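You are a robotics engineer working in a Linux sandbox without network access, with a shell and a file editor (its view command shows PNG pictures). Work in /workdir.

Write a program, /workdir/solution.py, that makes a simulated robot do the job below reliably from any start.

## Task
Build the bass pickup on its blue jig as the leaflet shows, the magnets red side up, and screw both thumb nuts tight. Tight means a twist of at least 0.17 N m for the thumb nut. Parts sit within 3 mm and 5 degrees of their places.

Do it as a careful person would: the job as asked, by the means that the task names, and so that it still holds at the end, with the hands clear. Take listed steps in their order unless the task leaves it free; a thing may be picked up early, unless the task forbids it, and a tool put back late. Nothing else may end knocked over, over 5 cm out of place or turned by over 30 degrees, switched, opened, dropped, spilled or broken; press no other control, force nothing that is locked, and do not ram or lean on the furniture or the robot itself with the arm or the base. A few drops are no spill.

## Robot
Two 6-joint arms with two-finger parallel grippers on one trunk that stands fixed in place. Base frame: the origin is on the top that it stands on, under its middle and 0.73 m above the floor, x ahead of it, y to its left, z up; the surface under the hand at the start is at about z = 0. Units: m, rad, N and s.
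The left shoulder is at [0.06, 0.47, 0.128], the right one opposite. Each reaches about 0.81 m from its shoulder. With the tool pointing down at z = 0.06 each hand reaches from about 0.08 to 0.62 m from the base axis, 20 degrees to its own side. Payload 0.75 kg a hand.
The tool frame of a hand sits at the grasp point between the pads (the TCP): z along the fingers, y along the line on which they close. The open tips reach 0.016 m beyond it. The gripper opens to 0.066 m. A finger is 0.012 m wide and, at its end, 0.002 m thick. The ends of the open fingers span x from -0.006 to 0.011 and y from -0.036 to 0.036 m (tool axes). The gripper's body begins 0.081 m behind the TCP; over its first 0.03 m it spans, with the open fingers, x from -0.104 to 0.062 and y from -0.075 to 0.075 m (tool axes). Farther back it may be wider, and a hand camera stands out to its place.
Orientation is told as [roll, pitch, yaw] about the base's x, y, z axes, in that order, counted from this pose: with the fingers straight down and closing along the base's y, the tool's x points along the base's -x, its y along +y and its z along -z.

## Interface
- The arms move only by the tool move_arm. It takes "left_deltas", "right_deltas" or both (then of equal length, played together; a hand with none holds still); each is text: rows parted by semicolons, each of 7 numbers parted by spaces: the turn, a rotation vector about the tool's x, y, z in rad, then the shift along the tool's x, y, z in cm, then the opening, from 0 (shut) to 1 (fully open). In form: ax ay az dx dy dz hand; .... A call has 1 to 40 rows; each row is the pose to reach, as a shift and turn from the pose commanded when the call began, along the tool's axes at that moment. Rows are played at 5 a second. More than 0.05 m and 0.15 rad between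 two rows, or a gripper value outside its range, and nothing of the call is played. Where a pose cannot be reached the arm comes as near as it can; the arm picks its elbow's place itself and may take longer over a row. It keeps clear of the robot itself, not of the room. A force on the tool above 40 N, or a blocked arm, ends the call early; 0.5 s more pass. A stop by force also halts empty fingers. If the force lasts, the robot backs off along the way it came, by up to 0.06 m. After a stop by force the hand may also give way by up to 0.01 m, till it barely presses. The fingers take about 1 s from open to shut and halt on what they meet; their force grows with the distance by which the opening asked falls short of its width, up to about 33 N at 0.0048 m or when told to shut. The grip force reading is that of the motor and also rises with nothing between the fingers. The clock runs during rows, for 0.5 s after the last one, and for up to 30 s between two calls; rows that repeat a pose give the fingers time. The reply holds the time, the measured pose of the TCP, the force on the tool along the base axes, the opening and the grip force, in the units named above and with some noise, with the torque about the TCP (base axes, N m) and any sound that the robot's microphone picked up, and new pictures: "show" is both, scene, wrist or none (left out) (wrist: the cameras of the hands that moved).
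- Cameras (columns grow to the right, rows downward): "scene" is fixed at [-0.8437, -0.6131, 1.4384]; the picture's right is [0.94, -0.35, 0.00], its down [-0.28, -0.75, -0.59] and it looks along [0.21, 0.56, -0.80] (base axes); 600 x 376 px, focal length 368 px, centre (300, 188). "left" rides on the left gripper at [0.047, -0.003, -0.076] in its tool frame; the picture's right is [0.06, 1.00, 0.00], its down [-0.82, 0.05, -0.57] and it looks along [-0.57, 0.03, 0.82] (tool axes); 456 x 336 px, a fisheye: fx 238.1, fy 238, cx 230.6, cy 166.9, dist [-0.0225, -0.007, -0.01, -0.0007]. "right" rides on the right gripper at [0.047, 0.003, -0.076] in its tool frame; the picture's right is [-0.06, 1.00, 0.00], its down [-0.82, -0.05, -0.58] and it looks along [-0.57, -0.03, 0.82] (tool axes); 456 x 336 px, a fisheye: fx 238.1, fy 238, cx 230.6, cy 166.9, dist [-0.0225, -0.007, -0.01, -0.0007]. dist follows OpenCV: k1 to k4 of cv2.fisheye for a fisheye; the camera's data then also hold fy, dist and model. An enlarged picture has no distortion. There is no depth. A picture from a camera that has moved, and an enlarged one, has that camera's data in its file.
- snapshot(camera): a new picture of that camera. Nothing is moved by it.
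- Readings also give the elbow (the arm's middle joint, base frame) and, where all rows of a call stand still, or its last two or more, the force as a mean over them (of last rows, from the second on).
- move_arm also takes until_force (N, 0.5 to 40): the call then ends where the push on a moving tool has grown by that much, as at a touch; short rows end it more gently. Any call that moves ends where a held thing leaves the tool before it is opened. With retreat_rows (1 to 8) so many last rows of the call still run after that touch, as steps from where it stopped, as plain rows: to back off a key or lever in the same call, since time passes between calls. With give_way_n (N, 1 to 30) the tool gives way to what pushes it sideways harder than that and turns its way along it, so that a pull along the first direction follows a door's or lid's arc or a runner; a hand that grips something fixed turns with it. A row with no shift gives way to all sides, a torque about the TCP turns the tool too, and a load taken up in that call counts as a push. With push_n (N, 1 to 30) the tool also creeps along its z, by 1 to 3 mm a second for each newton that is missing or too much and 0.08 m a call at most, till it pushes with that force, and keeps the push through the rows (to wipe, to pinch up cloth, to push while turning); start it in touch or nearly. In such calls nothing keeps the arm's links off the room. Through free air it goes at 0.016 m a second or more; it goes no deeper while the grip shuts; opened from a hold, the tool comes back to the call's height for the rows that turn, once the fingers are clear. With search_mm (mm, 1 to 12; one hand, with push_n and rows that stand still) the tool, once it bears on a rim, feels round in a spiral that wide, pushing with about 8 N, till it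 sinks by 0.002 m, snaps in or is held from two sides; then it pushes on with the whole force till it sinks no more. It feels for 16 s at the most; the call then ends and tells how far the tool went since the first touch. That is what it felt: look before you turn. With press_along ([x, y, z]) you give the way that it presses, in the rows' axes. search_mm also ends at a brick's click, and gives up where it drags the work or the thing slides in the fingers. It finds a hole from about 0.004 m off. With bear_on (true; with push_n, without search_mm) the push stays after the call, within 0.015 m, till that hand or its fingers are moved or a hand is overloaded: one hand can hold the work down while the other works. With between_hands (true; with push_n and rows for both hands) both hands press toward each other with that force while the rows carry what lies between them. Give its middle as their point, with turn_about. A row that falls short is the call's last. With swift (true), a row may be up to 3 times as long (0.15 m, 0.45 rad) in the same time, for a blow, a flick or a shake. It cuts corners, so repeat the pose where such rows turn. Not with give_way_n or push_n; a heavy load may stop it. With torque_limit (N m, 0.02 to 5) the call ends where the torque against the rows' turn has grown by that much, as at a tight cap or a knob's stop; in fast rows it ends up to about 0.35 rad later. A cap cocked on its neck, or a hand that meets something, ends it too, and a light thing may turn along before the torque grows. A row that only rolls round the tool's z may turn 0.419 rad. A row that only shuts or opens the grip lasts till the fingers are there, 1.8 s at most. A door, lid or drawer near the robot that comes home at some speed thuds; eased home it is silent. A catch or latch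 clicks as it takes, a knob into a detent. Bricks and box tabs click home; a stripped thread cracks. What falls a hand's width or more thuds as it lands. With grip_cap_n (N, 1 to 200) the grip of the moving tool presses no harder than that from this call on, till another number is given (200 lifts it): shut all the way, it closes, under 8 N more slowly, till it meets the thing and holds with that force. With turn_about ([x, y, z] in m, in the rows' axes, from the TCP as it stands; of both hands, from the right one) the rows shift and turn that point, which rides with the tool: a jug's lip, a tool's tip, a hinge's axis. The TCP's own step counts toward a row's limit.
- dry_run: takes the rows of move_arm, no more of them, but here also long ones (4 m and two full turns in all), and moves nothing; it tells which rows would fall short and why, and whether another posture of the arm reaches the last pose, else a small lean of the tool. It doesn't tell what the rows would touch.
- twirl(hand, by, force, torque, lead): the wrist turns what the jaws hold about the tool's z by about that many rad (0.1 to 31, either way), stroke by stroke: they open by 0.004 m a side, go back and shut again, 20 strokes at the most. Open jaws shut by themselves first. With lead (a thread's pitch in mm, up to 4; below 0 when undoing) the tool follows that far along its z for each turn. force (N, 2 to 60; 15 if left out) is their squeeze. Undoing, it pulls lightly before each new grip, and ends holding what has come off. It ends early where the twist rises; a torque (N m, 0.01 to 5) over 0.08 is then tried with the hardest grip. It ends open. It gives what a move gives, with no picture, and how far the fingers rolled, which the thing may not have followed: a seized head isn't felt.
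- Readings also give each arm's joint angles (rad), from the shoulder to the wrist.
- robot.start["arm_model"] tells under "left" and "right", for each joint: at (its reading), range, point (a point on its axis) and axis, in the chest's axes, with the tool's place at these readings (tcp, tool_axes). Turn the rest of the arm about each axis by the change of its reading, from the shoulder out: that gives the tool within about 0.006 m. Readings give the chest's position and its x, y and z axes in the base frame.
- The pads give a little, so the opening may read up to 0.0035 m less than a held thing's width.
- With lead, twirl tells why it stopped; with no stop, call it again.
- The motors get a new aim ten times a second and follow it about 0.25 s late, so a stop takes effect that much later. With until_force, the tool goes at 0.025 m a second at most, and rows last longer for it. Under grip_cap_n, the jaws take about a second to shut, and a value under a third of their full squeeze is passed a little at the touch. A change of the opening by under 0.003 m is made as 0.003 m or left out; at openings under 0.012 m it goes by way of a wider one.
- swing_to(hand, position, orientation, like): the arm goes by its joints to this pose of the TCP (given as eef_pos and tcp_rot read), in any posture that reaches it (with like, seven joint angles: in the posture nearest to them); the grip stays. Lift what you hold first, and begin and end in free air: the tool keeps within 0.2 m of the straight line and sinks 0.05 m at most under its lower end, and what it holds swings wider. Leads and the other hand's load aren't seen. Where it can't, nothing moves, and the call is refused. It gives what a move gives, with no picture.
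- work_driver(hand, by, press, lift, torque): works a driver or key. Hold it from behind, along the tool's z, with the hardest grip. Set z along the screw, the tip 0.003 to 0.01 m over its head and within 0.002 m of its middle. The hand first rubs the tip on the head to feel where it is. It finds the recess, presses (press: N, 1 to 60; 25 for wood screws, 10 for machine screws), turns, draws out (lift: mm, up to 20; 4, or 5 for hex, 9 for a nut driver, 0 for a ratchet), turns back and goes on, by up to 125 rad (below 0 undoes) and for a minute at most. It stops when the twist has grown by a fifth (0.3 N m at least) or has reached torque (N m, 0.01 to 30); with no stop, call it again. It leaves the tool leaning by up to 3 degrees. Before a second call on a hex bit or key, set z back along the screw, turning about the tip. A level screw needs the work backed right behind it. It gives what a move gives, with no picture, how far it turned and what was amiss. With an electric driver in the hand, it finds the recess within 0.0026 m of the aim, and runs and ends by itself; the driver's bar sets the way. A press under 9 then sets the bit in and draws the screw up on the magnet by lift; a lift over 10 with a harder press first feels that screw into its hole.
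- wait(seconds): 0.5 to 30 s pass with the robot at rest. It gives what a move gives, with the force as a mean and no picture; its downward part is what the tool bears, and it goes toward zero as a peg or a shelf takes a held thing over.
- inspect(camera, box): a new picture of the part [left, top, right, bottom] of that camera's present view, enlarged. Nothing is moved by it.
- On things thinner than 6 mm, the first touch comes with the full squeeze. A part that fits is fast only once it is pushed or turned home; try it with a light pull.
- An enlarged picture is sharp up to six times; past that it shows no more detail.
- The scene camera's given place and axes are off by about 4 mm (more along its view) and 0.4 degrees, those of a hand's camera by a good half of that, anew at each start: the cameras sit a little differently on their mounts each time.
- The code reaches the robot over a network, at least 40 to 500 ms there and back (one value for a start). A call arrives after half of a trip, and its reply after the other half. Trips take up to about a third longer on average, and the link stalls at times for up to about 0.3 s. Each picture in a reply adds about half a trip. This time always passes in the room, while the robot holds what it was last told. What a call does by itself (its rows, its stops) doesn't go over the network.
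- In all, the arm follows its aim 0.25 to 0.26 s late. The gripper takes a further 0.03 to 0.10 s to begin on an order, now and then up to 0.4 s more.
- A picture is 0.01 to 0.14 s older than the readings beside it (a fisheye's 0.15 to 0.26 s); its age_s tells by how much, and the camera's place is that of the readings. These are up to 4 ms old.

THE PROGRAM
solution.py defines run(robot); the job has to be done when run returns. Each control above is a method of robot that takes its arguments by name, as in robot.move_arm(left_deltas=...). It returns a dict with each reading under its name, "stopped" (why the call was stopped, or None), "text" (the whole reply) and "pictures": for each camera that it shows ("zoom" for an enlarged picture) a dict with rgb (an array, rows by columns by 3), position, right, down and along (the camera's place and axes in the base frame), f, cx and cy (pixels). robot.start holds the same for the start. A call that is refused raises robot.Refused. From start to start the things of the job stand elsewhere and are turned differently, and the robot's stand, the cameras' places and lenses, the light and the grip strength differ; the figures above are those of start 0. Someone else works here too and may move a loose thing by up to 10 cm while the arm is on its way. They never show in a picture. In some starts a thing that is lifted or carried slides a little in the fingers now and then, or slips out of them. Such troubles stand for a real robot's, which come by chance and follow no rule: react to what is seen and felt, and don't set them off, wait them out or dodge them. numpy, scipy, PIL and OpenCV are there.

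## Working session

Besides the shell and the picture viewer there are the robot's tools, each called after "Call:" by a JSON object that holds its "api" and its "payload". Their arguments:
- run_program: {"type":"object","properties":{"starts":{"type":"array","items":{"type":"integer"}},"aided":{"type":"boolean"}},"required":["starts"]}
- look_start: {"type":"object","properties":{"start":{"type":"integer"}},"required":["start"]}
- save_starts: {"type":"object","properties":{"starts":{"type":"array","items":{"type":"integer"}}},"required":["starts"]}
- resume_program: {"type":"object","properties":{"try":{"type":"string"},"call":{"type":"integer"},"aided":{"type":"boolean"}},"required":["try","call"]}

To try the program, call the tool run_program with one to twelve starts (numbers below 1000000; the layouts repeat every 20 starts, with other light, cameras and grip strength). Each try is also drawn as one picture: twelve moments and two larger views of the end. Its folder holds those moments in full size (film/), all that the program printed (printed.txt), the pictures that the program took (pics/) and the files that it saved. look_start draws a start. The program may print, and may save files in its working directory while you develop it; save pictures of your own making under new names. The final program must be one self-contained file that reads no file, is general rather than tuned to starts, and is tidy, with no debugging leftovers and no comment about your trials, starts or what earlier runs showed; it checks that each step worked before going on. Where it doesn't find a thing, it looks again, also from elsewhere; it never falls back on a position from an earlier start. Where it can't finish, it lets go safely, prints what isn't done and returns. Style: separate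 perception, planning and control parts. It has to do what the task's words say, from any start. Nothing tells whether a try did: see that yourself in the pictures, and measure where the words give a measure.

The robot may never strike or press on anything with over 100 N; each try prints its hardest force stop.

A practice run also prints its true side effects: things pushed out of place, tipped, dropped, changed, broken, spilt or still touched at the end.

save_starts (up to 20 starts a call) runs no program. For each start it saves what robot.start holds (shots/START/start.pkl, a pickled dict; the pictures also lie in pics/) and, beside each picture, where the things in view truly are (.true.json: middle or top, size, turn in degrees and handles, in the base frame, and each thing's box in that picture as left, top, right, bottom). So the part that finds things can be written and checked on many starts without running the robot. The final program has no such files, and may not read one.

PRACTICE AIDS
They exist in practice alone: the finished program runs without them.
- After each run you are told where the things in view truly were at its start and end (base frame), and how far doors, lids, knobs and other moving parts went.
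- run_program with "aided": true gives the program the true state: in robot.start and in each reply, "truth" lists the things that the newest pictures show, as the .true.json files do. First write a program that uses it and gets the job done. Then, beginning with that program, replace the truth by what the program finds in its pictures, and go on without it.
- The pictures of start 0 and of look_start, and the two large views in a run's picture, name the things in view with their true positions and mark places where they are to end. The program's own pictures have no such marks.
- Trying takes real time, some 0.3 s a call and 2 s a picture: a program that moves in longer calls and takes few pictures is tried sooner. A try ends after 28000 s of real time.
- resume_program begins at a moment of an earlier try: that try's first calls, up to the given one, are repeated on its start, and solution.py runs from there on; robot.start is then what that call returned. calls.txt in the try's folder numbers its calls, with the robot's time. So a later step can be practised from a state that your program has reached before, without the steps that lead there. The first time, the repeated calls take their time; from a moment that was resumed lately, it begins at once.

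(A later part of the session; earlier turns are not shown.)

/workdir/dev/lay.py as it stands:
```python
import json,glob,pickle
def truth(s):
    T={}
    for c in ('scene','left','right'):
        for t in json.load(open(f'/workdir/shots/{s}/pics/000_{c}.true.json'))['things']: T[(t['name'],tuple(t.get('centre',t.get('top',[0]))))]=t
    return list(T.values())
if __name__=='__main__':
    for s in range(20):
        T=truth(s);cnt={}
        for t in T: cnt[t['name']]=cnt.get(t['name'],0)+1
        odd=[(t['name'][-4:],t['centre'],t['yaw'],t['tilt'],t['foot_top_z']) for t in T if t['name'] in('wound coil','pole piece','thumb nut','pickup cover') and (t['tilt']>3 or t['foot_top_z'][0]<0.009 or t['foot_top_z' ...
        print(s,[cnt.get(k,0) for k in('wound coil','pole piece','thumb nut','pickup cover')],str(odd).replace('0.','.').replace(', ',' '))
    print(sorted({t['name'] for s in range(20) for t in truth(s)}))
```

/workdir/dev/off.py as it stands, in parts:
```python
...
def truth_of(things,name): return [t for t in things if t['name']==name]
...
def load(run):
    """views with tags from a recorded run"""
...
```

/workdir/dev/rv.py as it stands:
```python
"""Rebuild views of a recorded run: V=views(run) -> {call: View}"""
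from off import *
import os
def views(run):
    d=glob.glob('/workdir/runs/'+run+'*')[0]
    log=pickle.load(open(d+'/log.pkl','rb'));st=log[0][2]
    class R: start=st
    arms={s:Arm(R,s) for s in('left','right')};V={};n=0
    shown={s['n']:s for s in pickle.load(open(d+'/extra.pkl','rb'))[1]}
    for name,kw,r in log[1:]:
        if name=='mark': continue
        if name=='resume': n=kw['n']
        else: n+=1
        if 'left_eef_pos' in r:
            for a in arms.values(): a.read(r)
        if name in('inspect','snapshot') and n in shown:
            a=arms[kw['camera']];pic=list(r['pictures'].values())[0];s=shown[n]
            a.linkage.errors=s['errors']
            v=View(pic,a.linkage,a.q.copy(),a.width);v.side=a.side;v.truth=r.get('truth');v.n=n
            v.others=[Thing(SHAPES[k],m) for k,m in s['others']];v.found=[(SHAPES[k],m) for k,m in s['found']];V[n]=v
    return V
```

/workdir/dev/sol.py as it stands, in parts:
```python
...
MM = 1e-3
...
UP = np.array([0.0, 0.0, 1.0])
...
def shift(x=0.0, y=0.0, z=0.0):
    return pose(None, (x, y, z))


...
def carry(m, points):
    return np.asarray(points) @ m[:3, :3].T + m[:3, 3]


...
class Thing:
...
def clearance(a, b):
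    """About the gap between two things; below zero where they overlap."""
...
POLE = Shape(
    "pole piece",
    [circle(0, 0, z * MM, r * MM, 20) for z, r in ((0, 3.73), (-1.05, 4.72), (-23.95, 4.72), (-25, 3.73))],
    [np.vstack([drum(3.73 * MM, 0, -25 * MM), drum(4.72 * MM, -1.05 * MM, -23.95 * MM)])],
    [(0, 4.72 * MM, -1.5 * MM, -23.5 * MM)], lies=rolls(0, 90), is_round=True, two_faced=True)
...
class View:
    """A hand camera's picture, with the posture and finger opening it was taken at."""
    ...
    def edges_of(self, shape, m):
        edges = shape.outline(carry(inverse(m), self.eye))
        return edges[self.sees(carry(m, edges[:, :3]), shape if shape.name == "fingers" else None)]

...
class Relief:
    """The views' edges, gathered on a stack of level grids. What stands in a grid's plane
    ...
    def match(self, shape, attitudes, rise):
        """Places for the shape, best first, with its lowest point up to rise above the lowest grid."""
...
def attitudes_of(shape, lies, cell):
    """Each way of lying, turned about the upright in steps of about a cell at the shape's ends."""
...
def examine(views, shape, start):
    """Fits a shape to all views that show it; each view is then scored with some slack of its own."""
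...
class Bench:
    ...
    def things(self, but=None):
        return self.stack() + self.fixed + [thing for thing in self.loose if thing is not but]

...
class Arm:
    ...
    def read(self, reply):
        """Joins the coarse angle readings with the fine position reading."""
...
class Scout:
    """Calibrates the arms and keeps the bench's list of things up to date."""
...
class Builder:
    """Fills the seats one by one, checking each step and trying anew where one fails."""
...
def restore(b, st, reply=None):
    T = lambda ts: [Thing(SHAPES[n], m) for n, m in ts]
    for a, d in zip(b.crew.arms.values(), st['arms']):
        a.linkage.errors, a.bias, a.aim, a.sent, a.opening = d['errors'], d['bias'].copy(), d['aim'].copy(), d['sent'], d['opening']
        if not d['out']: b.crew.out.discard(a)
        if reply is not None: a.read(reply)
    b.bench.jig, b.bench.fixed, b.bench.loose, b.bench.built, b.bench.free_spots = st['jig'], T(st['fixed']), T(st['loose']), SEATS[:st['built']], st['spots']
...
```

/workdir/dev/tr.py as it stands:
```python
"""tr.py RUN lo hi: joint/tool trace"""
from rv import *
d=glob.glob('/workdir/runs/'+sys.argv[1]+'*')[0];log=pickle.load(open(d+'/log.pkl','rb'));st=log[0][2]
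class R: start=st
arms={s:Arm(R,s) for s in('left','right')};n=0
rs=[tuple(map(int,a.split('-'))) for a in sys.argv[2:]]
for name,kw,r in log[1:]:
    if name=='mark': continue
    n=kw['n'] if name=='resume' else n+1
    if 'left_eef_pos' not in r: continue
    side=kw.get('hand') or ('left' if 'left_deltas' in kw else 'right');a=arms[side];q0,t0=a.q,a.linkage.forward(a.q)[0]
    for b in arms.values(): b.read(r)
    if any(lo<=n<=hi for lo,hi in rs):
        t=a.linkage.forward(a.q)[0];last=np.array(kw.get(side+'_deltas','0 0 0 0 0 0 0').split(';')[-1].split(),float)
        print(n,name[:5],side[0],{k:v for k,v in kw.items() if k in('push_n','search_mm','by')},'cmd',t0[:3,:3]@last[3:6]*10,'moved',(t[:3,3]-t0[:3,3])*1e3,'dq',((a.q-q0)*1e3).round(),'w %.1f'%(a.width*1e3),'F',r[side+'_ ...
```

```bash
cd /workdir; ls -d runs/01[4-6]*; for r in 016_start5 016_start7 016_start8; do echo "== $r"; python3 dev/sm.py $r | cut -c1-420; done
```

```text
runs/014_start5
runs/014_start6
runs/014_start7
runs/015_start5
runs/015_start7
runs/015_start8
runs/016_start5
runs/016_start7
runs/016_start8
== 016_start5

92 183s baseplate#0 L c0.06 L0/0: see0.87(0.0 -0.5 -1.1) s0 s4 G49.4 h.89 k.98 h.89 k.99 s1 in22.8/3.2 in2.7/3.2 k.97 =0.90(-0.1 -0.4 -0.6)
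112 236s frame#0 L c0.01 L0/0: see0.96(-1.1 0.3 -0.2) s0 s0 G49.0 h.91 k.97 h.92 k.99 s1 in18.6/0.2 in-0.1/0.2 k.85 =0.96(1.7 0.4 -0.2)
129 266s magnet#0 L c0.32 L0/0: see0.87(1.5 -0.0 -0.4) s0 s2 G6.9 h.88 k.64 h.88 k.69 s0 in5.6/5.4 k.68 =0.89(0.4 -0.4 1.6) k.74 =0.37(-0.2 -0.3 1.8) k.67 =0.84(0.4 -0.4 1.3)
151 310s magnet#0 L c0.32 L0/0: see0.91(-0.1 -0.0 1.5) s1 s1 G6.9 h.88 k.72(-0.8 0.7 -2.1) h.95 k.69 s3 in5.4/3.4 in3.4/3.4 k.70 =0.76(-0.0 -0.2 1.1)
172 346s coil#0 R c0.21 L9/9: see0.93(0.0 0.6 0.2) s0 s1 G20.9 h.87 k.97 h.89 k.92 s0 in0.5/0.0 k.91 =0.92(-0.3 0.2 -0.5)
189 377s coil#0 R c1.78 L0/0: see0.97(-0.9 -0.4 0.7) s0 s2 G20.9 h.90 k.99 h.93 k.99 s6!(-0.3 -1.0 -2.0) in5.9/3.4 FELT(1.1 -0.2 -1.0) STOP<row 3 (right hand): the force on the tool changed by as much as w> in2.9/3.4 k.92 =0.95(-0.3 0.1 0.0)
215 438s piece#0 L c0.14 L0/0: see0.67(-1.0 -0.0 -0.7) s0 s0 G8.2 h.72 k.89 h.89(0.6 -1.1 6.8 -41.3) k.89 s5 in15.8/5.8 in5.7/5.8 k.96 =0.86(-0.2 0.0 0.7)
237 477s piece#0 R c0.40 L9/9: see0.81(-1.0 0.2 -1.0) s0 s4 G8.1 h.84 k.96 h.82 k.70 s5 in20.6/5.2 FELT(0.0 -0.4 -15.1) in4.6/5.2 k.90 =0.99(-0.1 -0.5 0.2)
264 527s piece#0 R c0.35 L9/9: see0.70(0.9 0.4 0.5) s1 s3 G8.2 h.91 k.90 h.92 k.88 s6!(-0.2 0.8 0.8) in16.2/6.3 in5.8/6.3 k.85 =0.96(-0.4 -0.2 -0.1)
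291 576s piece#0 R c0.36 L9/9: see0.69(-0.4 -0.1 -1.1) s2 s5!(-0.1 -0.2 -0.7) G8.2 h.90 k.93 h.90 k.86 s3 in16.1/5.2 in4.4/5.2 k.87 =0.97(0.1 -0.6 0.4)
317 623s piece#0 R c0.35 L9/9: see0.81(0.1 -0.3 -0.2) s0 s1 G8.2 h.69(-5.3 -1.4 -3.9 -205.0) k.88 h.61 k.88 s1 in20.4/6.9 FELT(0.8 -0.7 -6.4) in6.7/6.9 k.88 =0.66(-0.0 -0.2 22.1) k.96 =0.85(-0.0 -0.4 0.3)
341 684s piece#0 R c0.21 L0/0: see0.85(-0.1 0.1 -1.0) s0 s0 G7.8 h.90 k.94 h.89 k.92 s3 in17.5/5.5 in5.7/5.5 k.95 =0.91(-0.2 -0.2 0.7)
359 714s piece#0 R c0.14 L0/0: see0.82(-0.7 0.4 0.5) s1 s3 G8.2 h.90 k.93 h.87 k.97 s5 in23.1/5.9 FELT(0.5 -0.1 -16.4) in5.9/5.9 k.78 =0.98(-0.4 0.3 0.3)
384 761s piece#0 R c0.13 L0/0: see0.81(-0.5 -0.0 0.5) s0 s5!(0.1 -0.1 -1.1) G8.2 h.88 k.63 h.93 k.81 s1 in16.9/4.6 in5.0/4.6 k.64(-0.4 0.2 3.7) =0.53(-0.2 0.1 -1.6)
405 796s cover#0 L c0.02 L0/0: see0.89(0.8 -0.2 -0.8) s0 s5!(-0.7 0.4 -0.8) G50.2 h.84 k.99 h.85 k.99 s2 in11.7/0.0 in0.8/0.0 k.90 =0.85(-0.6 -0.3 0.2) {real 1394 s, cpu 65 s}
== 016_start7

92 176s baseplate#0 L c0.28 L9/9: see0.86(-0.6 -0.2 -1.7) s2 s1 G49.1 h.83(-2.2 -0.2 -2.5 -10.5) k.92 h.82 k.97 s1 in25.6/3.3 FELT(1.2 -2.8 -13.1) in12.6/3.3 h.77 k.83 in12.4/3.3 in11.5/3.3 FELT(-1.1 1.3 -9.8) in1.9/3.3 k.88 =0.79(0.0 -0.0 0.7)
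115 241s frame#0 L c0.01 L0/0: see0.96(-0.3 0.5 -0.6) s0 s3 G48.8 h.82 k.94 h.84 k.94 s3 in20.7/0.0 in-0.7/0.0 k.89 =0.95(0.7 -0.1 -0.5)
137 279s magnet#0 L c0.33 L0/0: see0.92(0.3 0.6 -0.6) s0 s1 G6.6 h.87 k.76 h.81 k.64 s6!(-0.6 -0.7 -0.5) in4.7/5.6 k.73 =0.85(-0.2 -0.4 1.0)
160 320s magnet#0 L c0.33 L0/0: see0.87(-0.9 -0.3 0.8) s2 s0 G6.6 h.70 k.75 h.66 k.72 s2 in10.5/7.0 FELT(-1.9 2.4 -3.2) in7.5/7.0 k.75 =0.74(0.2 -0.3 0.8)
180 367s coil#0 R c0.82 L18/18: see0.56(-0.3 0.9 0.4) s0 s5!(0.6 0.1 -0.8) G20.7 h.75(0.1 -3.7 -5.9 -58.8) k.84 h.96 k.76 s4 in3.5/0.0 FELT(-0.6 -2.1 -0.7) STOP<row 2 (right hand): the force on the tool changed by as much as w> in-0.7/0.0 k.87 =0.97(0.1 -0.0 -0.1)
206 427s coil#0 R SPOT c1.14 L0/0: see0.97(-0.3 0.2 -0.2) s0 s1 G20.7 h.94 s1 {set down [227.2 56.0 33.1] [227.5 55.8 29.9]}
221 456s coil#1 L c1.57 L0/0: see0.89(-0.8 -0.0 -4.5) s2 s1 G20.7 h.91 k.99 h.87 k.99 s6!(3.6 -0.7 5.9) in0.2/3.6 k.28 =0.25(-0.5 -0.0 5.3) k.50 =0.58(0.2 -0.5 0.0)
248 503s piece#0 L c0.13 L0/0: see0.81(-0.4 0.2 -0.8) s2 s5!(-1.3 1.5 -0.7) G8.2 h.90 k.53 h.92 k.50 s5 in16.8/5.0 in11.8/5.0 FELT(-8.1 -0.8 0.0) STOP<row 3 (left hand): the force on the tool changed by as much as wa> in12.1/5.0 h.43(2.5 0.7 -1.4 -222.6) k.28 h.45 k.17 s3 in19.0/6.3 in4.2/6.3 k.22 =0.29(0.1 -0.1 2.1) k.41(-0.0 -2.2 -2.4) =0.35(0.3 -0.0 8.2) k.34 =0.24(-0.0 -0.1 0.3) k.20 =0.40(0.1 0.4 19.7)
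== 016_start8

92 183s baseplate#0 L c0.06 L0/0: see0.82(-2.0 -0.7 -1.8) s4!(0.3 -1.2 1.6) s5!(-0.1 0.3 -1.2) G49.2 h.89 k.98 h.88 k.99 s6 in26.9/1.9 FELT(0.3 0.4 -12.4) in13.6/1.9 h.80 k.89 in13.5/1.9 in12.4/1.9 FELT(-1.1 1.3 -10.3) in1.9/1.9 k.89 =0.93(-0.0 0.1 -0.6)
125 261s frame#0 L c0.01 L0/0: see0.97(0.0 -1.2 0.4) s0 s5!(1.5 0.2 1.3) G49.0 h.93(-0.0 -1.7 -2.1 0.9) k.96 h.95 k.96 s5 in20.2/0.0 in11.1/0.0 FELT(-0.8 1.3 -11.6) in-0.4/0.0 k.83 =0.98(0.9 -0.1 -0.1)
152 313s magnet#0 L c0.33 L0/0: see0.90(0.6 -0.3 -1.2) s0 s0 G6.9 h.88 k.71 h.89 k.68 s4 in5.4/4.7 k.70 =0.80(0.2 0.1 1.6) k.81 =0.98(0.1 -0.1 0.5)
174 354s magnet#0 L c0.33 L0/0: see0.88(-0.3 1.6 1.1) s0 s5 G6.9 h.78 k.75 h.86 k.70 s2 in5.3/3.6 in2.9/3.6 k.72 =0.70(-0.2 0.2 1.5)
197 394s coil#0 R c0.93 L17/18: see0.89(-0.1 -0.8 -0.9) s1 s4 G20.7 h.90 k.96 h.91 k.95 s2 in3.0/0.0 FELT(-0.5 -0.5 -3.8) in-0.5/0.0 k.93 =0.95(0.4 -0.1 -0.3)
221 442s coil#0 R c1.55 L0/0: see0.95(-0.4 -0.4 -0.0) s1 s0 G20.7 h.91 k.99 h.95 k.99 s6!(0.2 0.7 -1.5) in0.7/2.4 k.99 =0.93(0.7 -0.4 0.0)
244 485s piece#0 R c0.46 L9/9: see0.81(-0.1 -0.1 -0.6) s0 s5 G8.0 h.94 k.76 h.90 k.72 s3 in18.6/5.5 in3.0/5.5 k.92 =0.94(-0.1 0.5 -0.1)
269 530s piece#0 R c1.43 L9/9: see0.25(1.0 0.1 -0.7) {stock pole piece ((0.51 277 -153 8) (0.51 265 -191 9) (0.47 222 -151 10))}
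281 558s piece#1 R c1.31 L9/9: see0.30(0.8 0.0 -1.2) s1 s1 G0.0 {FAILURE the pole piece did not go in} {real 888 s, cpu 58 s}
```

```bash
cd /workdir; grep -h "stock\|calibrated" runs/016_start8/dev.txt runs/016_start7/dev.txt runs/016_start5/dev.txt | cut -c1-420; cd dev; cat surv.py | head -60; python3 -c "
from lay import *
for t in truth(8):
    if t['name']=='pole piece': print(t['centre'],t['tilt'])
"; head -100 ../runs/016_start8/calls.txt | cut -c1-100 | sed -n 48,100p | grep -v move_arm | tr '\n' ' ' | cut -c1-600
```

```text
[48 111s] calibrated ((spacer frame [319.1 237.3 27.7]) (jig [322.2 32.6 40.0]) (wooden holder [364.3 -181.1 20.3])) ([14.8 -6.6 2.8 -3.6 -46.4 48.9 4.1 0.5 -1.6 -2.8 -0.6 -1.0 455.8 439.7 372.2] [-43.4 -7.6 2.2 66.3 37.5 -29.2 -0.6 -4.0 -1.7 2.5 -0.8 1.1 82.1 434.4 128.0])
[92 183s]  stock spacer frame ((0.61 320 237 23) (0.36 320 256 23) (0.33 435 -24 21))
[92 183s]  stock pickup cover ((0.83 433 -43 18) (0.52 435 -24 18) (0.34 411 -41 17))
[92 183s]  stock baseplate ((0.69 234 239 22) (0.55 348 5 9) (0.51 322 237 6))
[92 183s]  stock wound coil ((0.85 177 -116 19) (0.83 428 -183 22) (0.64 431 -202 22) (0.63 426 -164 21))
[92 183s]  stock bar magnet ((0.70 393 271 23) (0.61 391 201 24) (0.51 265 -152 15) (0.45 210 -151 10))
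[92 183s]  stock thumb nut ((0.71 132 46 13) (0.61 242 111 24) (0.39 520 -174 9) (0.34 217 -189 24))
[92 183s]  stock pole piece ((0.79 316 -207 24) (0.77 259 -217 23) (0.76 371 -319 24) (0.74 425 -285 24) (0.71 457 -309 26) (0.69 278 -103 22) (0.48 278 -153 23) (0.47 268 -153 18) (0.46 211 -190 9) (0.43 219 -189 20))
[281 558s]  stock pole piece ((0.51 277 -153 8) (0.51 265 -191 9) (0.47 222 -151 10))
[48 105s] calibrated ((spacer frame [312.3 290.3 28.3]) (jig [317.4 86.1 39.8]) (wooden holder [364.4 -126.2 20.0])) ([5.1 -3.8 1.9 -5.5 4.2 29.2 0.5 -0.9 -1.2 0.7 0.8 -7.1 298.5 190.9 537.4] [-10.8 0.7 -5.9 34.8 10.6 -26.5 -0.3 0.6 -0.3 -0.1 -0.4 3.1 87.1 494.4 -220.4])
[92 176s]  stock spacer frame ((0.88 312 290 25) (0.62 312 271 25) (0.59 312 309 25))
[92 176s]  stock pickup cover ((0.83 458 71 19) (0.44 456 52 19) (0.42 461 90 19))
[92 176s]  stock baseplate ((0.90 227 291 22) (0.69 313 285 15) (0.68 384 -146 10))
[92 176s]  stock wound coil ((0.90 350 -229 22) (0.86 450 -67 24) (0.71 369 -231 22) (0.70 332 -228 22))
[92 176s]  stock bar magnet ((0.82 385 325 23) (0.78 386 255 23) (0.55 265 -100 15) (0.37 361 -316 3))
[92 176s]  stock thumb nut ((0.80 183 -23 24) (0.74 189 119 26) (0.40 519 -116 10) (0.36 272 -100 22))
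[92 176s]  stock pole piece ((0.76 280 -217 24) (0.73 451 -117 24) (0.68 494 -154 23) (0.66 400 -267 24) (0.66 387 176 23) (0.52 221 -138 18) (0.50 268 -99 19) (0.43 278 -100 22) (0.42 212 -101 13) (0.42 219 -99 17))
[48 111s] calibrated ((spacer frame [321.7 242.0 28.1]) (jig [328.5 37.4 39.8]) (wooden holder [375.4 -175.3 20.5])) ([-6.6 -4.3 -0.5 -0.6 -25.8 -17.0 1.3 -0.6 -1.1 -1.4 -5.1 -3.0 204.0 34.6 -19.4] [-19.1 -2.2 -1.3 55.2 -41.8 -22.9 -0.1 -0.5 -1.2 1.2 -2.2 0.8 -108.3 120.6 -411.8])
[92 183s]  stock spacer frame ((0.97 322 241 24) (0.64 322 223 24) (0.63 321 260 25))
[92 183s]  stock pickup cover ((0.89 455 84 20) (0.57 459 102 21) (0.54 450 65 21))
[92 183s]  stock baseplate ((0.86 237 241 21) (0.71 323 236 21) (0.64 393 -195 4))
[92 183s]  stock wound coil ((0.88 475 -219 24) (0.85 275 -166 26) (0.65 477 -238 24) (0.64 262 -180 26))
[92 183s]  stock bar magnet ((0.83 395 277 23) (0.82 395 207 23) (0.52 276 -188 10) (0.46 521 231 22))
[92 183s]  stock thumb nut ((0.68 204 31 22) (0.66 198 -28 22) (0.43 531 -165 8) (0.37 287 -182 13))
[92 183s]  stock pole piece ((0.73 187 -203 23) (0.70 171 -97 11) (0.70 202 -176 24) (0.67 273 148 24) (0.65 362 -332 25) (0.63 448 -114 22) (0.61 323 -231 24) (0.58 439 -241 25) (0.49 527 -168 25) (0.47 288 -187 22))
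from off import *
import time,sol
SH={s.name:s for s in(JIG,HOLDER,PLATE,FRAME,MAGNET,COIL,POLE,COVER,NUT)}
def survey(run):
    st,arms,V=load('009_start'+run);E,P=pickle.load(open(f'cal{run}.pkl','rb'));P={SH[k]:m for k,m in P.items()}
    for a,e in zip(arms.values(),E):a.linkage.errors=e
    for v in V:v.locate()
    T=[t for v in V for t in (v.truth or [])]+st['truth'];T=list({(t['name'],tuple(t['centre'])):t for t in T}.values())
    fy=truth_of(T,'spacer frame')[0]['centre'][1];off=shift(*(P[JIG][:3,3]-[.32,fy-.205,.0372]))
    for t in T:t['at']=carry(off,t['centre'])
    return [v for v in V if v.tag=='survey'],P,T,arms,V
[0.377, -0.315, 0.025] 0
[0.437, -0.252, 0.025] 0
[0.263, -0.216, 0.025] 0
[0.319, -0.205, 0.025] 0
[0.279, -0.102, 0.025] 0
[0.416, 0.144, 0.025] 0
[0.463, -0.303, 0.025] 0
[0.43, -0.28, 0.025] 0
48 111.4 s inspect 50 117.5 s inspect 52 120.1 s inspect 54 122.7 s inspect 56 125.3 s inspect 59 132.7 s inspect 61 135.2 s inspect 63 137.9 s inspect 65 140.6 s inspect 69 150.0 s inspect 71 152.6 s inspect 73 155.2 s inspect 75 157.8 s inspect 77 160.4 s inspect 79 162.8 s inspect 82 170.6 s inspect 84 173.0 s inspect 86 175.8 s inspect 88 178.4 s inspect 90 181.0 s inspect 92 183.6 s inspect 94 207.2 s inspect 
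```

View /workdir/runs/016_start8/film.png

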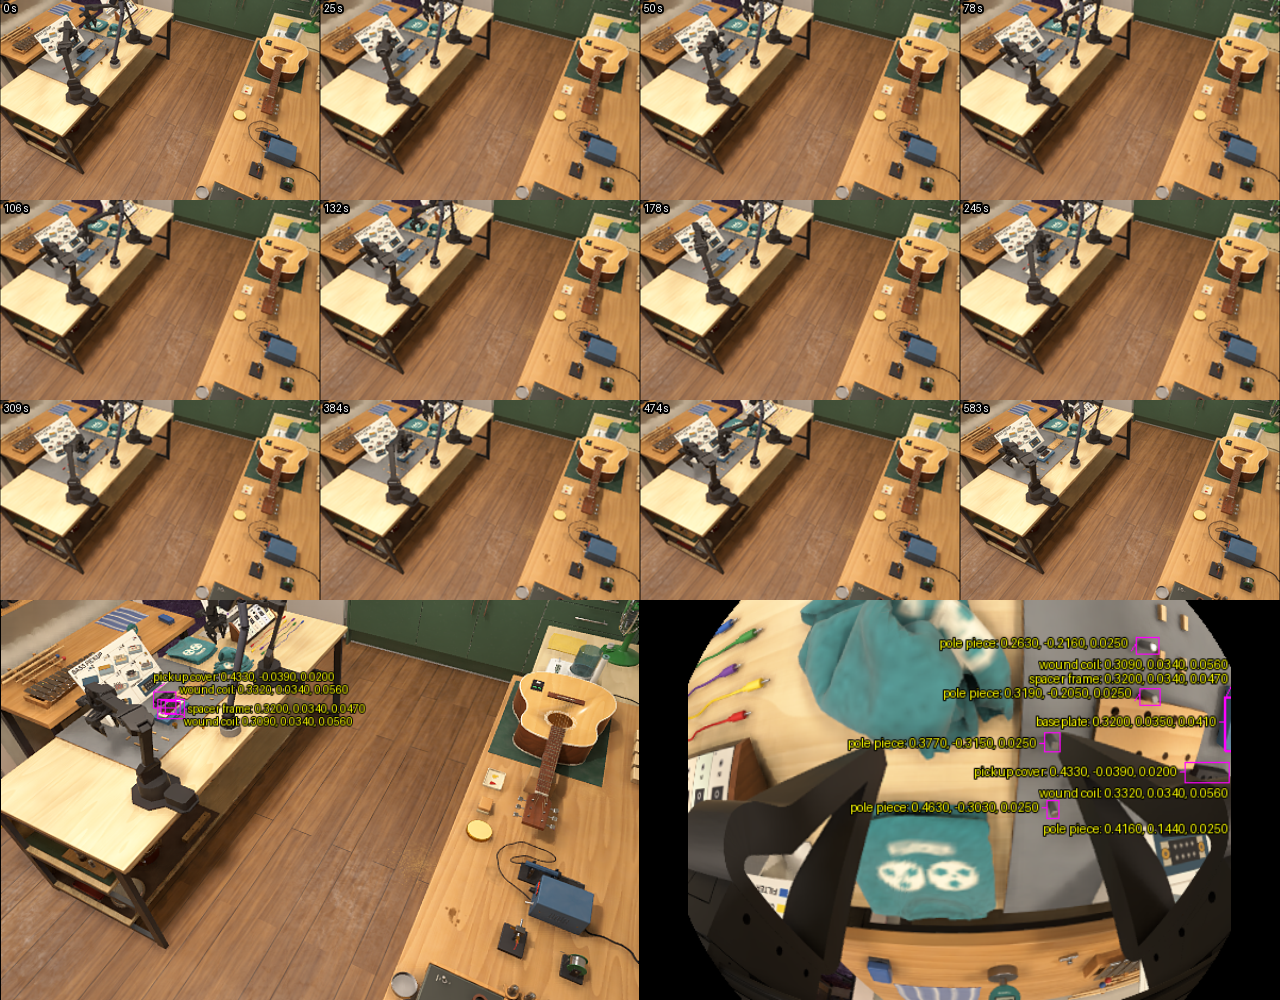

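```bash
cd /workdir/dev; cat > cen.py <<'E'
"""survey views of a recorded run, with the bench state after calibration"""
from rv import *
from lay import truth
import time
def census(run):
    d=glob.glob('/workdir/runs/'+run+'*')[0];log=pickle.load(open(d+'/log.pkl','rb'));st=log[0][2]
    S=pickle.load(open(d+'/states.pkl','rb'));n0=min(S);S=S[n0]
    class R: start=st
    b=Builder(R);restore(b,S);arms={a.side:a for a in b.crew.arms.values()};V=[];n=0
    for name,kw,r in log[1:]:
        if name=='mark': continue
        n+=1
        if n>n0: break
        if 'left_eef_pos' in r:
            for a in arms.values(): a.read(r)
        if name=='inspect' and tuple(kw['box'])==Scout.SURVEY_BOX:
            a=arms[kw['camera']];v=View(r['pictures']['zoom'],a.linkage,a.q.copy(),a.width);v.n=n;V.append(v)
    s=int(d.split('start')[1])%20;T=truth(s);fy=truth_of(T,'spacer frame')[0]['centre'][1];off=shift(*(b.bench.jig[:2,3]-[.32,fy-.205]))
    for t in T:t['at']=carry(off,t['centre'])
    return b,V,T
E
cat > b.py <<'E'
from cen import *
for run in ('016_start8','015_start7','016_start5'):
    b,V,T=census(run);bench=b.bench;bench.loose=[t for t in bench.loose if t.shape is not POLE]
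    for v in V: v.others=bench.things()
    x,y=bench.jig[:2,3];low,high=np.array([0.08,y-.47,0]),np.array([x+.2,y+.42,.021]);shape=POLE;cell=1.25*MM;border=np.array([1,1,0])*(shape.radius+3*cell)
    t0=time.time();relief=Relief(V,shape.tone,low-border,high+border+UP*.025,cell);starts=relief.match(shape,attitudes_of(shape,[np.eye(4)],cell),.021)
    free=[m for m in starts if all(clearance(Thing(shape,m),o)>-2.5*MM for o in V[0].others)]
    print(run,len(V),len(starts),len(free),time.time()-t0)
    for t in truth_of(T,'pole piece'):
        d=[np.linalg.norm(carry(m,shape.middle)[:2]-t['at'][:2]) for m in free];k=int(np.argmin(d));m=shift(*t['at'])@shift(*-shape.middle)
        t0=time.time();f=examine(V,shape,free[k]);dt=time.time()-t0
        print('  ',(t['at']*1e3).round(),'rank',k,'d %.0f'%(d[k]*1e3),'z %.0f'%(carry(free[k],shape.middle)[2]*1e3),'score %.2f / %.2f'%(f.score,examine(V,shape,m).score),'views',sum(len(v.edges_of(shape,m))>15 for v in V),'%.2fs'%dt)
    print([(k,round(examine(V,shape,m).score,2),*(carry(m,shape.middle)*1e3).round().astype(int).tolist()) for k,m in enumerate(free[:22])])
E
python3 b.py
```

```text
016_start8 20 200 154 3.4054903984069824
   [ 379. -317.   25.] rank 33 d 9 z 23 score 0.35 / 0.42 views 3 0.04s
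   [ 439. -254.   25.] rank 14 d 6 z 23 score 0.64 / 0.40 views 3 0.03s
   [ 265. -218.   25.] rank 4 d 6 z 23 score 0.77 / 0.38 views 8 0.06s
   [ 321. -207.   25.] rank 3 d 6 z 25 score 0.79 / 0.30 views 7 0.07s
   [ 281. -104.   25.] rank 10 d 3 z 23 score 0.69 / 0.54 views 8 0.08s
   [418. 142.  25.] rank 18 d 2 z 23 score 0.55 / 0.55 views 3 0.03s
   [ 465. -305.   25.] rank 17 d 5 z 20 score 0.48 / 0.28 views 2 0.02s
   [ 432. -282.   25.] rank 68 d 6 z 15 score 0.35 / 0.40 views 4 0.04s
[(0, 0.48, 278, -153, 20), (1, 0.71, 457, -308, 25), (2, 0.76, 371, -318, 23), (3, 0.79, 316, -208, 25), (4, 0.77, 259, -217, 23), (5, 0.47, 267, -153, 18), (6, 0.4, 221, -152, 18), (7, 0.43, 219, -189, 20), (8, 0.34, 278, -190, 23), (9, 0.74, 424, -284, 23), (10, 0.69, 278, -103, 23), (11, 0.46, 211, -190, 12), (12, 0.3, 466, -324, 25), (13, 0.38, 266, -230, 23), (14, 0.64, 433, -257, 23), (15, 0.53, 346, -362, 15), (16, 0.41, 267, -190, 18), (17, 0.48, 464, -300, 20), (18, 0.55, 418, 140, 23), (19, 0.34, 433, -299, 20), (20, 0.53, 519, -178, 18), (21, 0.32, 284, -115, 23)]
015_start7 20 200 163 3.3893563747406006
   [388. 176.  25.] rank 7 d 1 z 23 score 0.71 / 0.70 views 6 0.05s
   [ 452. -118.   25.] rank 0 d 1 z 23 score 0.66 / 0.71 views 2 0.03s
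   [ 200. -145.   25.] rank 13 d 1 z 25 score 0.82 / 0.82 views 3 0.03s
   [ 280. -217.   25.] rank 11 d 0 z 23 score 0.75 / 0.75 views 6 0.05s
   [ 482. -210.   25.] rank 20 d 1 z 20 score 0.72 / 0.72 views 4 0.04s
   [343. -21.  25.] rank 22 d 1 z 23 score 0.75 / 0.75 views 8 0.08s
   [ 401. -268.   25.] rank 2 d 1 z 23 score 0.68 / 0.65 views 3 0.04s
   [ 494. -155.   25.] rank 8 d 1 z 20 score 0.73 / 0.73 views 3 0.03s
[(0, 0.66, 451, -117, 23), (1, 0.42, 278, -101, 23), (2, 0.68, 401, -267, 23), (3, 0.45, 267, -100, 20), (4, 0.49, 221, -138, 20), (5, 0.38, 221, -100, 20), (6, 0.41, 278, -138, 23), (7, 0.71, 387, 175, 23), (8, 0.73, 494, -155, 20), (9, 0.42, 211, -100, 15), (10, 0.49, 212, -100, 12), (11, 0.75, 279, -217, 23), (12, 0.55, 212, -138, 12), (13, 0.82, 199, -146, 25), (14, 0.38, 461, -131, 23), (15, 0.37, 286, -231, 20), (16, 0.39, 393, 167, 25), (17, 0.49, 517, -120, 20), (18, 0.43, 267, -138, 18), (19, 0.39, 274, -351, 28), (20, 0.72, 482, -210, 20), (21, 0.44, 241, -357, 23)]
016_start5 20 200 147 3.3020849227905273
   [274. 148.  25.] rank 12 d 2 z 23 score 0.67 / 0.68 views 6 0.06s
   [ 439. -242.   25.] rank 7 d 0 z 25 score 0.58 / 0.58 views 4 0.05s
   [ 323. -231.   25.] rank 2 d 1 z 25 score 0.61 / 0.64 views 8 0.07s
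   [ 188. -203.   25.] rank 5 d 1 z 23 score 0.73 / 0.73 views 4 0.04s
   [ 448. -115.   25.] rank 8 d 1 z 20 score 0.63 / 0.56 views 4 0.04s
   [ 363. -333.   25.] rank 0 d 1 z 25 score 0.65 / 0.60 views 4 0.04s
   [ 203. -177.   25.] rank 3 d 1 z 25 score 0.70 / 0.69 views 3 0.03s
   [171. -97.  13.] rank 6 d 0 z 12 score 0.70 / 0.69 views 4 0.04s
[(0, 0.65, 363, -333, 25), (1, 0.47, 288, -187, 25), (2, 0.61, 322, -231, 25), (3, 0.7, 202, -177, 25), (4, 0.38, 231, -148, 18), (5, 0.73, 187, -202, 23), (6, 0.7, 171, -97, 12), (7, 0.58, 438, -242, 25), (8, 0.63, 447, -114, 20), (9, 0.4, 222, -148, 15), (10, 0.49, 527, -168, 25), (11, 0.39, 207, -188, 20), (12, 0.67, 272, 147, 23), (13, 0.43, 222, -187, 12), (14, 0.34, 231, -186, 30), (15, 0.42, 361, -356, 15), (16, 0.37, 173, -108, 30), (17, 0.38, 271, -429, 28), (18, 0.42, 191, -211, 25), (19, 0.36, 367, -323, 25), (20, 0.39, 349, -358, 28), (21, 0.41, 297, -392, 32)]
```

```bash
cd /workdir/dev; ls ../runs/016_start7; sed -n '/^\[221 /,/^\[248 /p' ../runs/016_start7/dev.txt | cut -c1-170; python3 tr.py 016_start5 196-212 | cut -c1-200; python3 tr.py 016_start8 228-242 | cut -c1-200
```

```text
dev.txt
o
pics
printed.txt
solution.py
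states.pkl
[221 456s] MOVE wound coil 1 [227.1 55.6 26.1] (left seat cost 1.57 lean 0.00 0.00 open 36.00 drop 3.35 [305.8 82.5 77.7])
[225 466s]   sight wound coil 0.89 166 [-0.8 -0.0 -4.5 -0.8 7.5 -2.2]
[228 471s]    settle 2 True [-0.0 1.1 0.5 4.4 -5.3 5.0]
[230 475s]    settle 1 True [-0.4 0.2 0.1 4.0 -2.2 -2.3]
[231 476s]   gripped 20.70 32.80 [-0.2 0.1 0.1 3.2 -5.8 -2.6]
[234 480s]   held wound coil 0.91 140 [-0.2 -0.1 -0.0 7.7 -0.7 -1.0]
[234 480s]   stack spacer frame 0.99 39 [-0.3 -0.5 -0.9 -0.3 -0.1 3.0]
[236 482s]   held wound coil 0.87 140 [-0.1 -0.0 0.3 1.5 10.6 -0.2]
[236 482s]   stack spacer frame 0.99 36 [0.0 -0.0 -0.0 -0.3 -0.1 0.5]
[242 492s]    settle 6 False [3.6 -0.7 5.9 -17.6 -4.1 -1.9]
[243 494s]   in 0.24 3.56 [-0.0 -3.3 0.1 1.7 13.0 -2.5]
[243 494s]   in 0.24 3.56 [-0.0 -3.3 0.1 1.7 13.0 -2.5]
[246 498s]   stack spacer frame 0.28 48 [0.6 -0.4 0.3 0.1 0.2 -2.5]
[246 498s]   seated wound coil 0.25 151 [-0.5 -0.0 5.3 0.8 19.8 3.4]
[248 503s]   stack spacer frame 0.50 47 [-0.0 -1.4 1.3 1.2 0.8 -8.3]
196 move_ r {} cmd [-0.5  -0.15  0.09] moved [-0.49 -0.78  0.39] dq [-1. -1.  0. -1.  4. -1.] w 36.9 F [-0.3, -0.3, -0.3] 
197 move_ r {} cmd [-0.01 -0.   -0.01] moved [-0.4 -0.2  0.1] dq [-0.  1. -1.  1.  4.  0.] w 20.9 F [-1.8, 0.0, -0.1] 
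198 move_ r {} cmd [ 0.2  -0.27 20.65] moved [-0.5  0.6 18. ] dq [  0. -19. -31.   4.  55.  -0.] w 20.9 F [1.1, 0.2, -0.5] 
199 move_ r {} cmd [-61.68 150.35  49.85] moved [-60.13 147.18  54.1 ] dq [ 297.  161. -467.   11.  306. 2031.] w 20.9 F [-2.4, -3.9, -1.4] 
200 move_ r {} cmd [-97.08  98.09 -21.26] moved [-98.58 102.33 -25.58] dq [ 256.  153. -198.   -0.   26. 1751.] w 20.9 F [-0.6, -0.9, 0.0] 
202 move_ r {} cmd [ 2.18 -0.66 -8.05] moved [  4.6  -1.9 -11.3] dq [ -5.  -7.  51. -11. -50.   2.] w 20.9 F [-0.5, -0.2, -0.1] 
204 move_ r {} cmd [-0.25  0.33  1.38] moved [0.19 0.67 0.91] dq [-0. -1. -1.  1. -2. -3.] w 20.9 F [2.6, 5.2, -0.2] 
205 move_ r {} cmd [-0.54 -0.41  0.16] moved [-2.49 -0.68  0.38] dq [ 0. -0. -0.  9.  9.  0.] w 20.9 F [0.2, 0.2, -0.8] 
206 move_ r {} cmd [1.1  0.75 1.38] moved [ 2.8   0.59 -1.28] dq [ -0.  -2.   7. -11. -16.   0.] w 20.9 F [2.8, 7.0, 0.8] 
207 move_ r {} cmd [-0.33  0.73  2.46] moved [-1.62 -0.62  3.1 ] dq [-0. -3. -4.  6. 12. -0.] w 20.9 F [-0.6, -2.7, -1.9] 
208 move_ r {} cmd [-0.08 -0.08 -0.78] moved [0.11 0.12 0.4 ] dq [ 0. -1. -0. -1. -0.  0.] w 20.9 F [-1.0, -0.3, -1.0] 
209 move_ r {} cmd [-0.    0.82 -0.77] moved [0.63 1.55 0.69] dq [ 0. -1. -1.  0. -7.  0.] w 20.9 F [0.8, 2.4, 0.2] 
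210 move_ r {} cmd [-0.31 -0.4  -5.99] moved [ 0.19  0.69 -2.3 ] dq [-0.  2.  4.  1. -8. -0.] w 20.9 F [0.5, 0.8, -0.3] 
211 move_ r {'push_n': 6, 'search_mm': 3.0} cmd [0. 0. 0.] moved [ 1.49  0.97 -3.11] dq [ -3.  10.  -9.   4.  -1. -15.] w 20.9 F [-4.2, -0.5, 8.8] 
212 move_ r {} cmd [ -0.76  -1.53 -14.96] moved [-0.08 -0.27  0.  ] dq [ 0. -3.  6. -1. -4. -2.] w 20.9 F [-0.2, -2.8, -0.3] ): the force on the to
228 move_ r {} cmd [0. 0. 0.] moved [0. 0. 0.] dq [0. 0. 0. 0. 0. 0.] w 20.7 F [0.9, 1.7, -0.5] 
229 move_ r {} cmd [ 0.11 -0.04 19.66] moved [-1.6  -0.69 17.29] dq [  0. -22. -25.   4.  56.  -2.] w 20.7 F [0.1, 0.4, -0.8] 
230 move_ r {} cmd [-56.17 132.85  51.81] moved [-54.1  128.69  54.91] dq [ 251.  169. -478.    4.  308. 2133.] w 20.7 F [-3.2, -4.4, -0.5] 
231 move_ r {} cmd [-70.98  76.35 -21.61] moved [-71.52  81.9  -22.9 ] dq [ 184.  161. -215.    5.   33. 1591.] w 20.7 F [1.6, 5.0, 0.6] 
233 move_ r {} cmd [ 0.93 -0.23 -6.64] moved [ 2.9 -2.2 -8.3] dq [-3. 12.  5. -9. -4. -1.] w 20.7 F [0.2, 1.5, 0.3] 
235 move_ r {} cmd [-2.    1.81 -0.52] moved [-0.19  1.22  0.1 ] dq [ 0.  0. -0.  2. -5. -1.] w 20.7 F [1.0, 2.1, 0.5] 
236 move_ r {} cmd [-0.88  0.44  0.05] moved [-1.71  0.48 -0.3 ] dq [ 0.  1. -0.  8.  2. -8.] w 20.7 F [-0.5, -1.3, -1.2] 
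237 move_ r {} cmd [ 0.45 -0.02 -0.15] moved [-0.01  0.5  -0.29] dq [ 1.  0.  1. -1. -3. -0.] w 20.7 F [1.1, 2.5, 0.4] 
238 move_ r {} cmd [ 0.41 -0.34 -0.27] moved [ 0.7  -0.89 -1.41] dq [-0. -1.  6. -4. -4.  7.] w 20.7 F [0.4, 1.5, -0.6] 
239 move_ r {} cmd [0.37 0.3  2.51] moved [0.51 0.7  3.5 ] dq [  0.  -0. -11.  -2.   7.   1.] w 20.7 F [1.3, 2.0, 0.2] 
240 move_ r {} cmd [-0.57 -0.48 -1.53] moved [-0.61 -1.03 -0.21] dq [ 0.  0. -0.  0.  6. -0.] w 20.7 F [-2.1, -3.6, -1.6] 
241 move_ r {} cmd [-0.62 -1.02 -7.1 ] moved [-0.38 -0.27 -7.  ] dq [  0.   5.  14.  -0. -14.   0.] w 20.7 F [1.5, 3.7, 0.5] 
242 move_ r {} cmd [0. 0. 0.] moved [-4.7   0.49  0.19] dq [ 6. -0. -0.  6.  8.  0.] w 33.8 F [-1.2, -2.3, -0.4] 
```

```bash
cd /workdir/dev; cat > b.py <<'E'
from off import *
S=[]
for d in sorted(glob.glob('/workdir/runs/01[5-9]*')+glob.glob('/workdir/runs/02*')):
    try: s=pickle.load(open(d+'/extra.pkl','rb'))[0]
    except Exception as e: continue
    S+=[(d[-10:],*x) for x in s]
N=np.array([s[1] for s in S])*1e3;B=np.array([s[2] for s in S])*1e3;M=np.array([s[3] for s in S])*1e3;print(len(S))
for j in range(6):
    p=N[:,j]!=0;o=''
    for lo,hi in((0,2.6),(2.6,4),(4,7),(7,12),(12,60)):
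        k=p&(abs(N[:,j])>lo)&(abs(N[:,j])<=hi)
        if k.sum()>3: e=(M[k,j]-N[k,j])*np.sign(N[k,j]);o+=' | %g-%g n%d med%.1f sd%.1f'%(lo,hi,k.sum(),np.median(e),e.std())
    print(j,'idle n%d sd%.1f p90 %.1f'%((~p).sum(),M[~p,j].std(),np.percentile(abs(M[~p,j]),90)),o)
for r in sorted({s[0] for s in S}):
    k0=np.array([s[0]==r for s in S]);o=''
    for j in range(6):
        k=k0&(N[:,j]!=0)
        if k.sum()>3: e=(M[k,j]-N[k,j])*np.sign(N[k,j]);o+=' | J%d n%d %.1f±%.1f'%(j,k.sum(),np.median(e),e.std())
    print(r,o)
E
python3 b.py
```

```text
301
0 idle n264 sd1.2 p90 0.8  | 2.6-4 n4 med1.7 sd1.1 | 4-7 n8 med0.4 sd3.2 | 7-12 n14 med-4.3 sd3.7 | 12-60 n11 med-11.0 sd17.7
1 idle n190 sd2.1 p90 1.1  | 0-2.6 n23 med-1.0 sd2.0 | 2.6-4 n26 med0.7 sd2.9 | 4-7 n18 med3.4 sd3.4 | 7-12 n11 med1.2 sd6.4 | 12-60 n33 med-16.3 sd7.4
2 idle n198 sd2.9 p90 3.2  | 0-2.6 n7 med0.3 sd3.3 | 2.6-4 n34 med-0.1 sd3.2 | 4-7 n29 med-2.4 sd3.9 | 7-12 n11 med-0.3 sd4.4 | 12-60 n22 med-9.0 sd5.7
3 idle n129 sd2.2 p90 2.9  | 0-2.6 n40 med0.1 sd2.3 | 2.6-4 n44 med1.0 sd2.3 | 4-7 n46 med-0.0 sd3.5 | 7-12 n23 med-3.6 sd6.9 | 12-60 n19 med-3.9 sd9.6
4 idle n69 sd4.7 p90 7.2  | 0-2.6 n22 med1.7 sd4.5 | 2.6-4 n54 med0.1 sd4.0 | 4-7 n89 med0.1 sd4.1 | 7-12 n45 med-0.6 sd5.8 | 12-60 n22 med-0.8 sd5.8
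5 idle n95 sd1.0 p90 1.0  | 0-2.6 n28 med0.9 sd2.6 | 2.6-4 n43 med-0.0 sd3.2 | 4-7 n39 med0.3 sd3.1 | 7-12 n35 med-1.6 sd4.1 | 12-60 n58 med-1.7 sd3.4
015_start5  | J0 n19 -6.5±4.1 | J1 n16 -6.6±5.5 | J2 n18 -9.1±6.8 | J3 n30 -2.2±7.0 | J4 n35 -0.6±6.4 | J5 n30 -0.6±3.4
015_start7  | J1 n6 0.1±9.2 | J4 n6 1.4±5.3
016_start5  | J0 n5 0.6±1.2 | J1 n32 1.5±2.9 | J2 n20 -0.3±3.1 | J3 n52 1.1±2.9 | J4 n61 0.9±4.3 | J5 n55 -0.4±3.7
016_start8  | J1 n23 3.1±4.1 | J2 n16 -0.9±3.8 | J3 n30 0.5±3.5 | J4 n42 -0.2±4.0 | J5 n32 1.0±3.4
018_start5  | J1 n18 -21.7±4.5 | J2 n6 -1.9±3.5 | J3 n19 -1.5±1.9 | J4 n25 -2.5±3.9 | J5 n17 0.9±3.1
019_start5  | J4 n4 0.6±3.0
020_start5  | J0 n4 -43.9±1.4 | J2 n10 -5.7±4.4 | J3 n11 0.0±11.0 | J4 n14 -0.0±4.2 | J5 n21 -1.2±3.3
021_start5  | J1 n13 -1.9±2.6 | J2 n31 -1.4±4.5 | J3 n27 -0.5±2.3 | J4 n45 1.6±4.2 | J5 n46 -1.6±3.2
```

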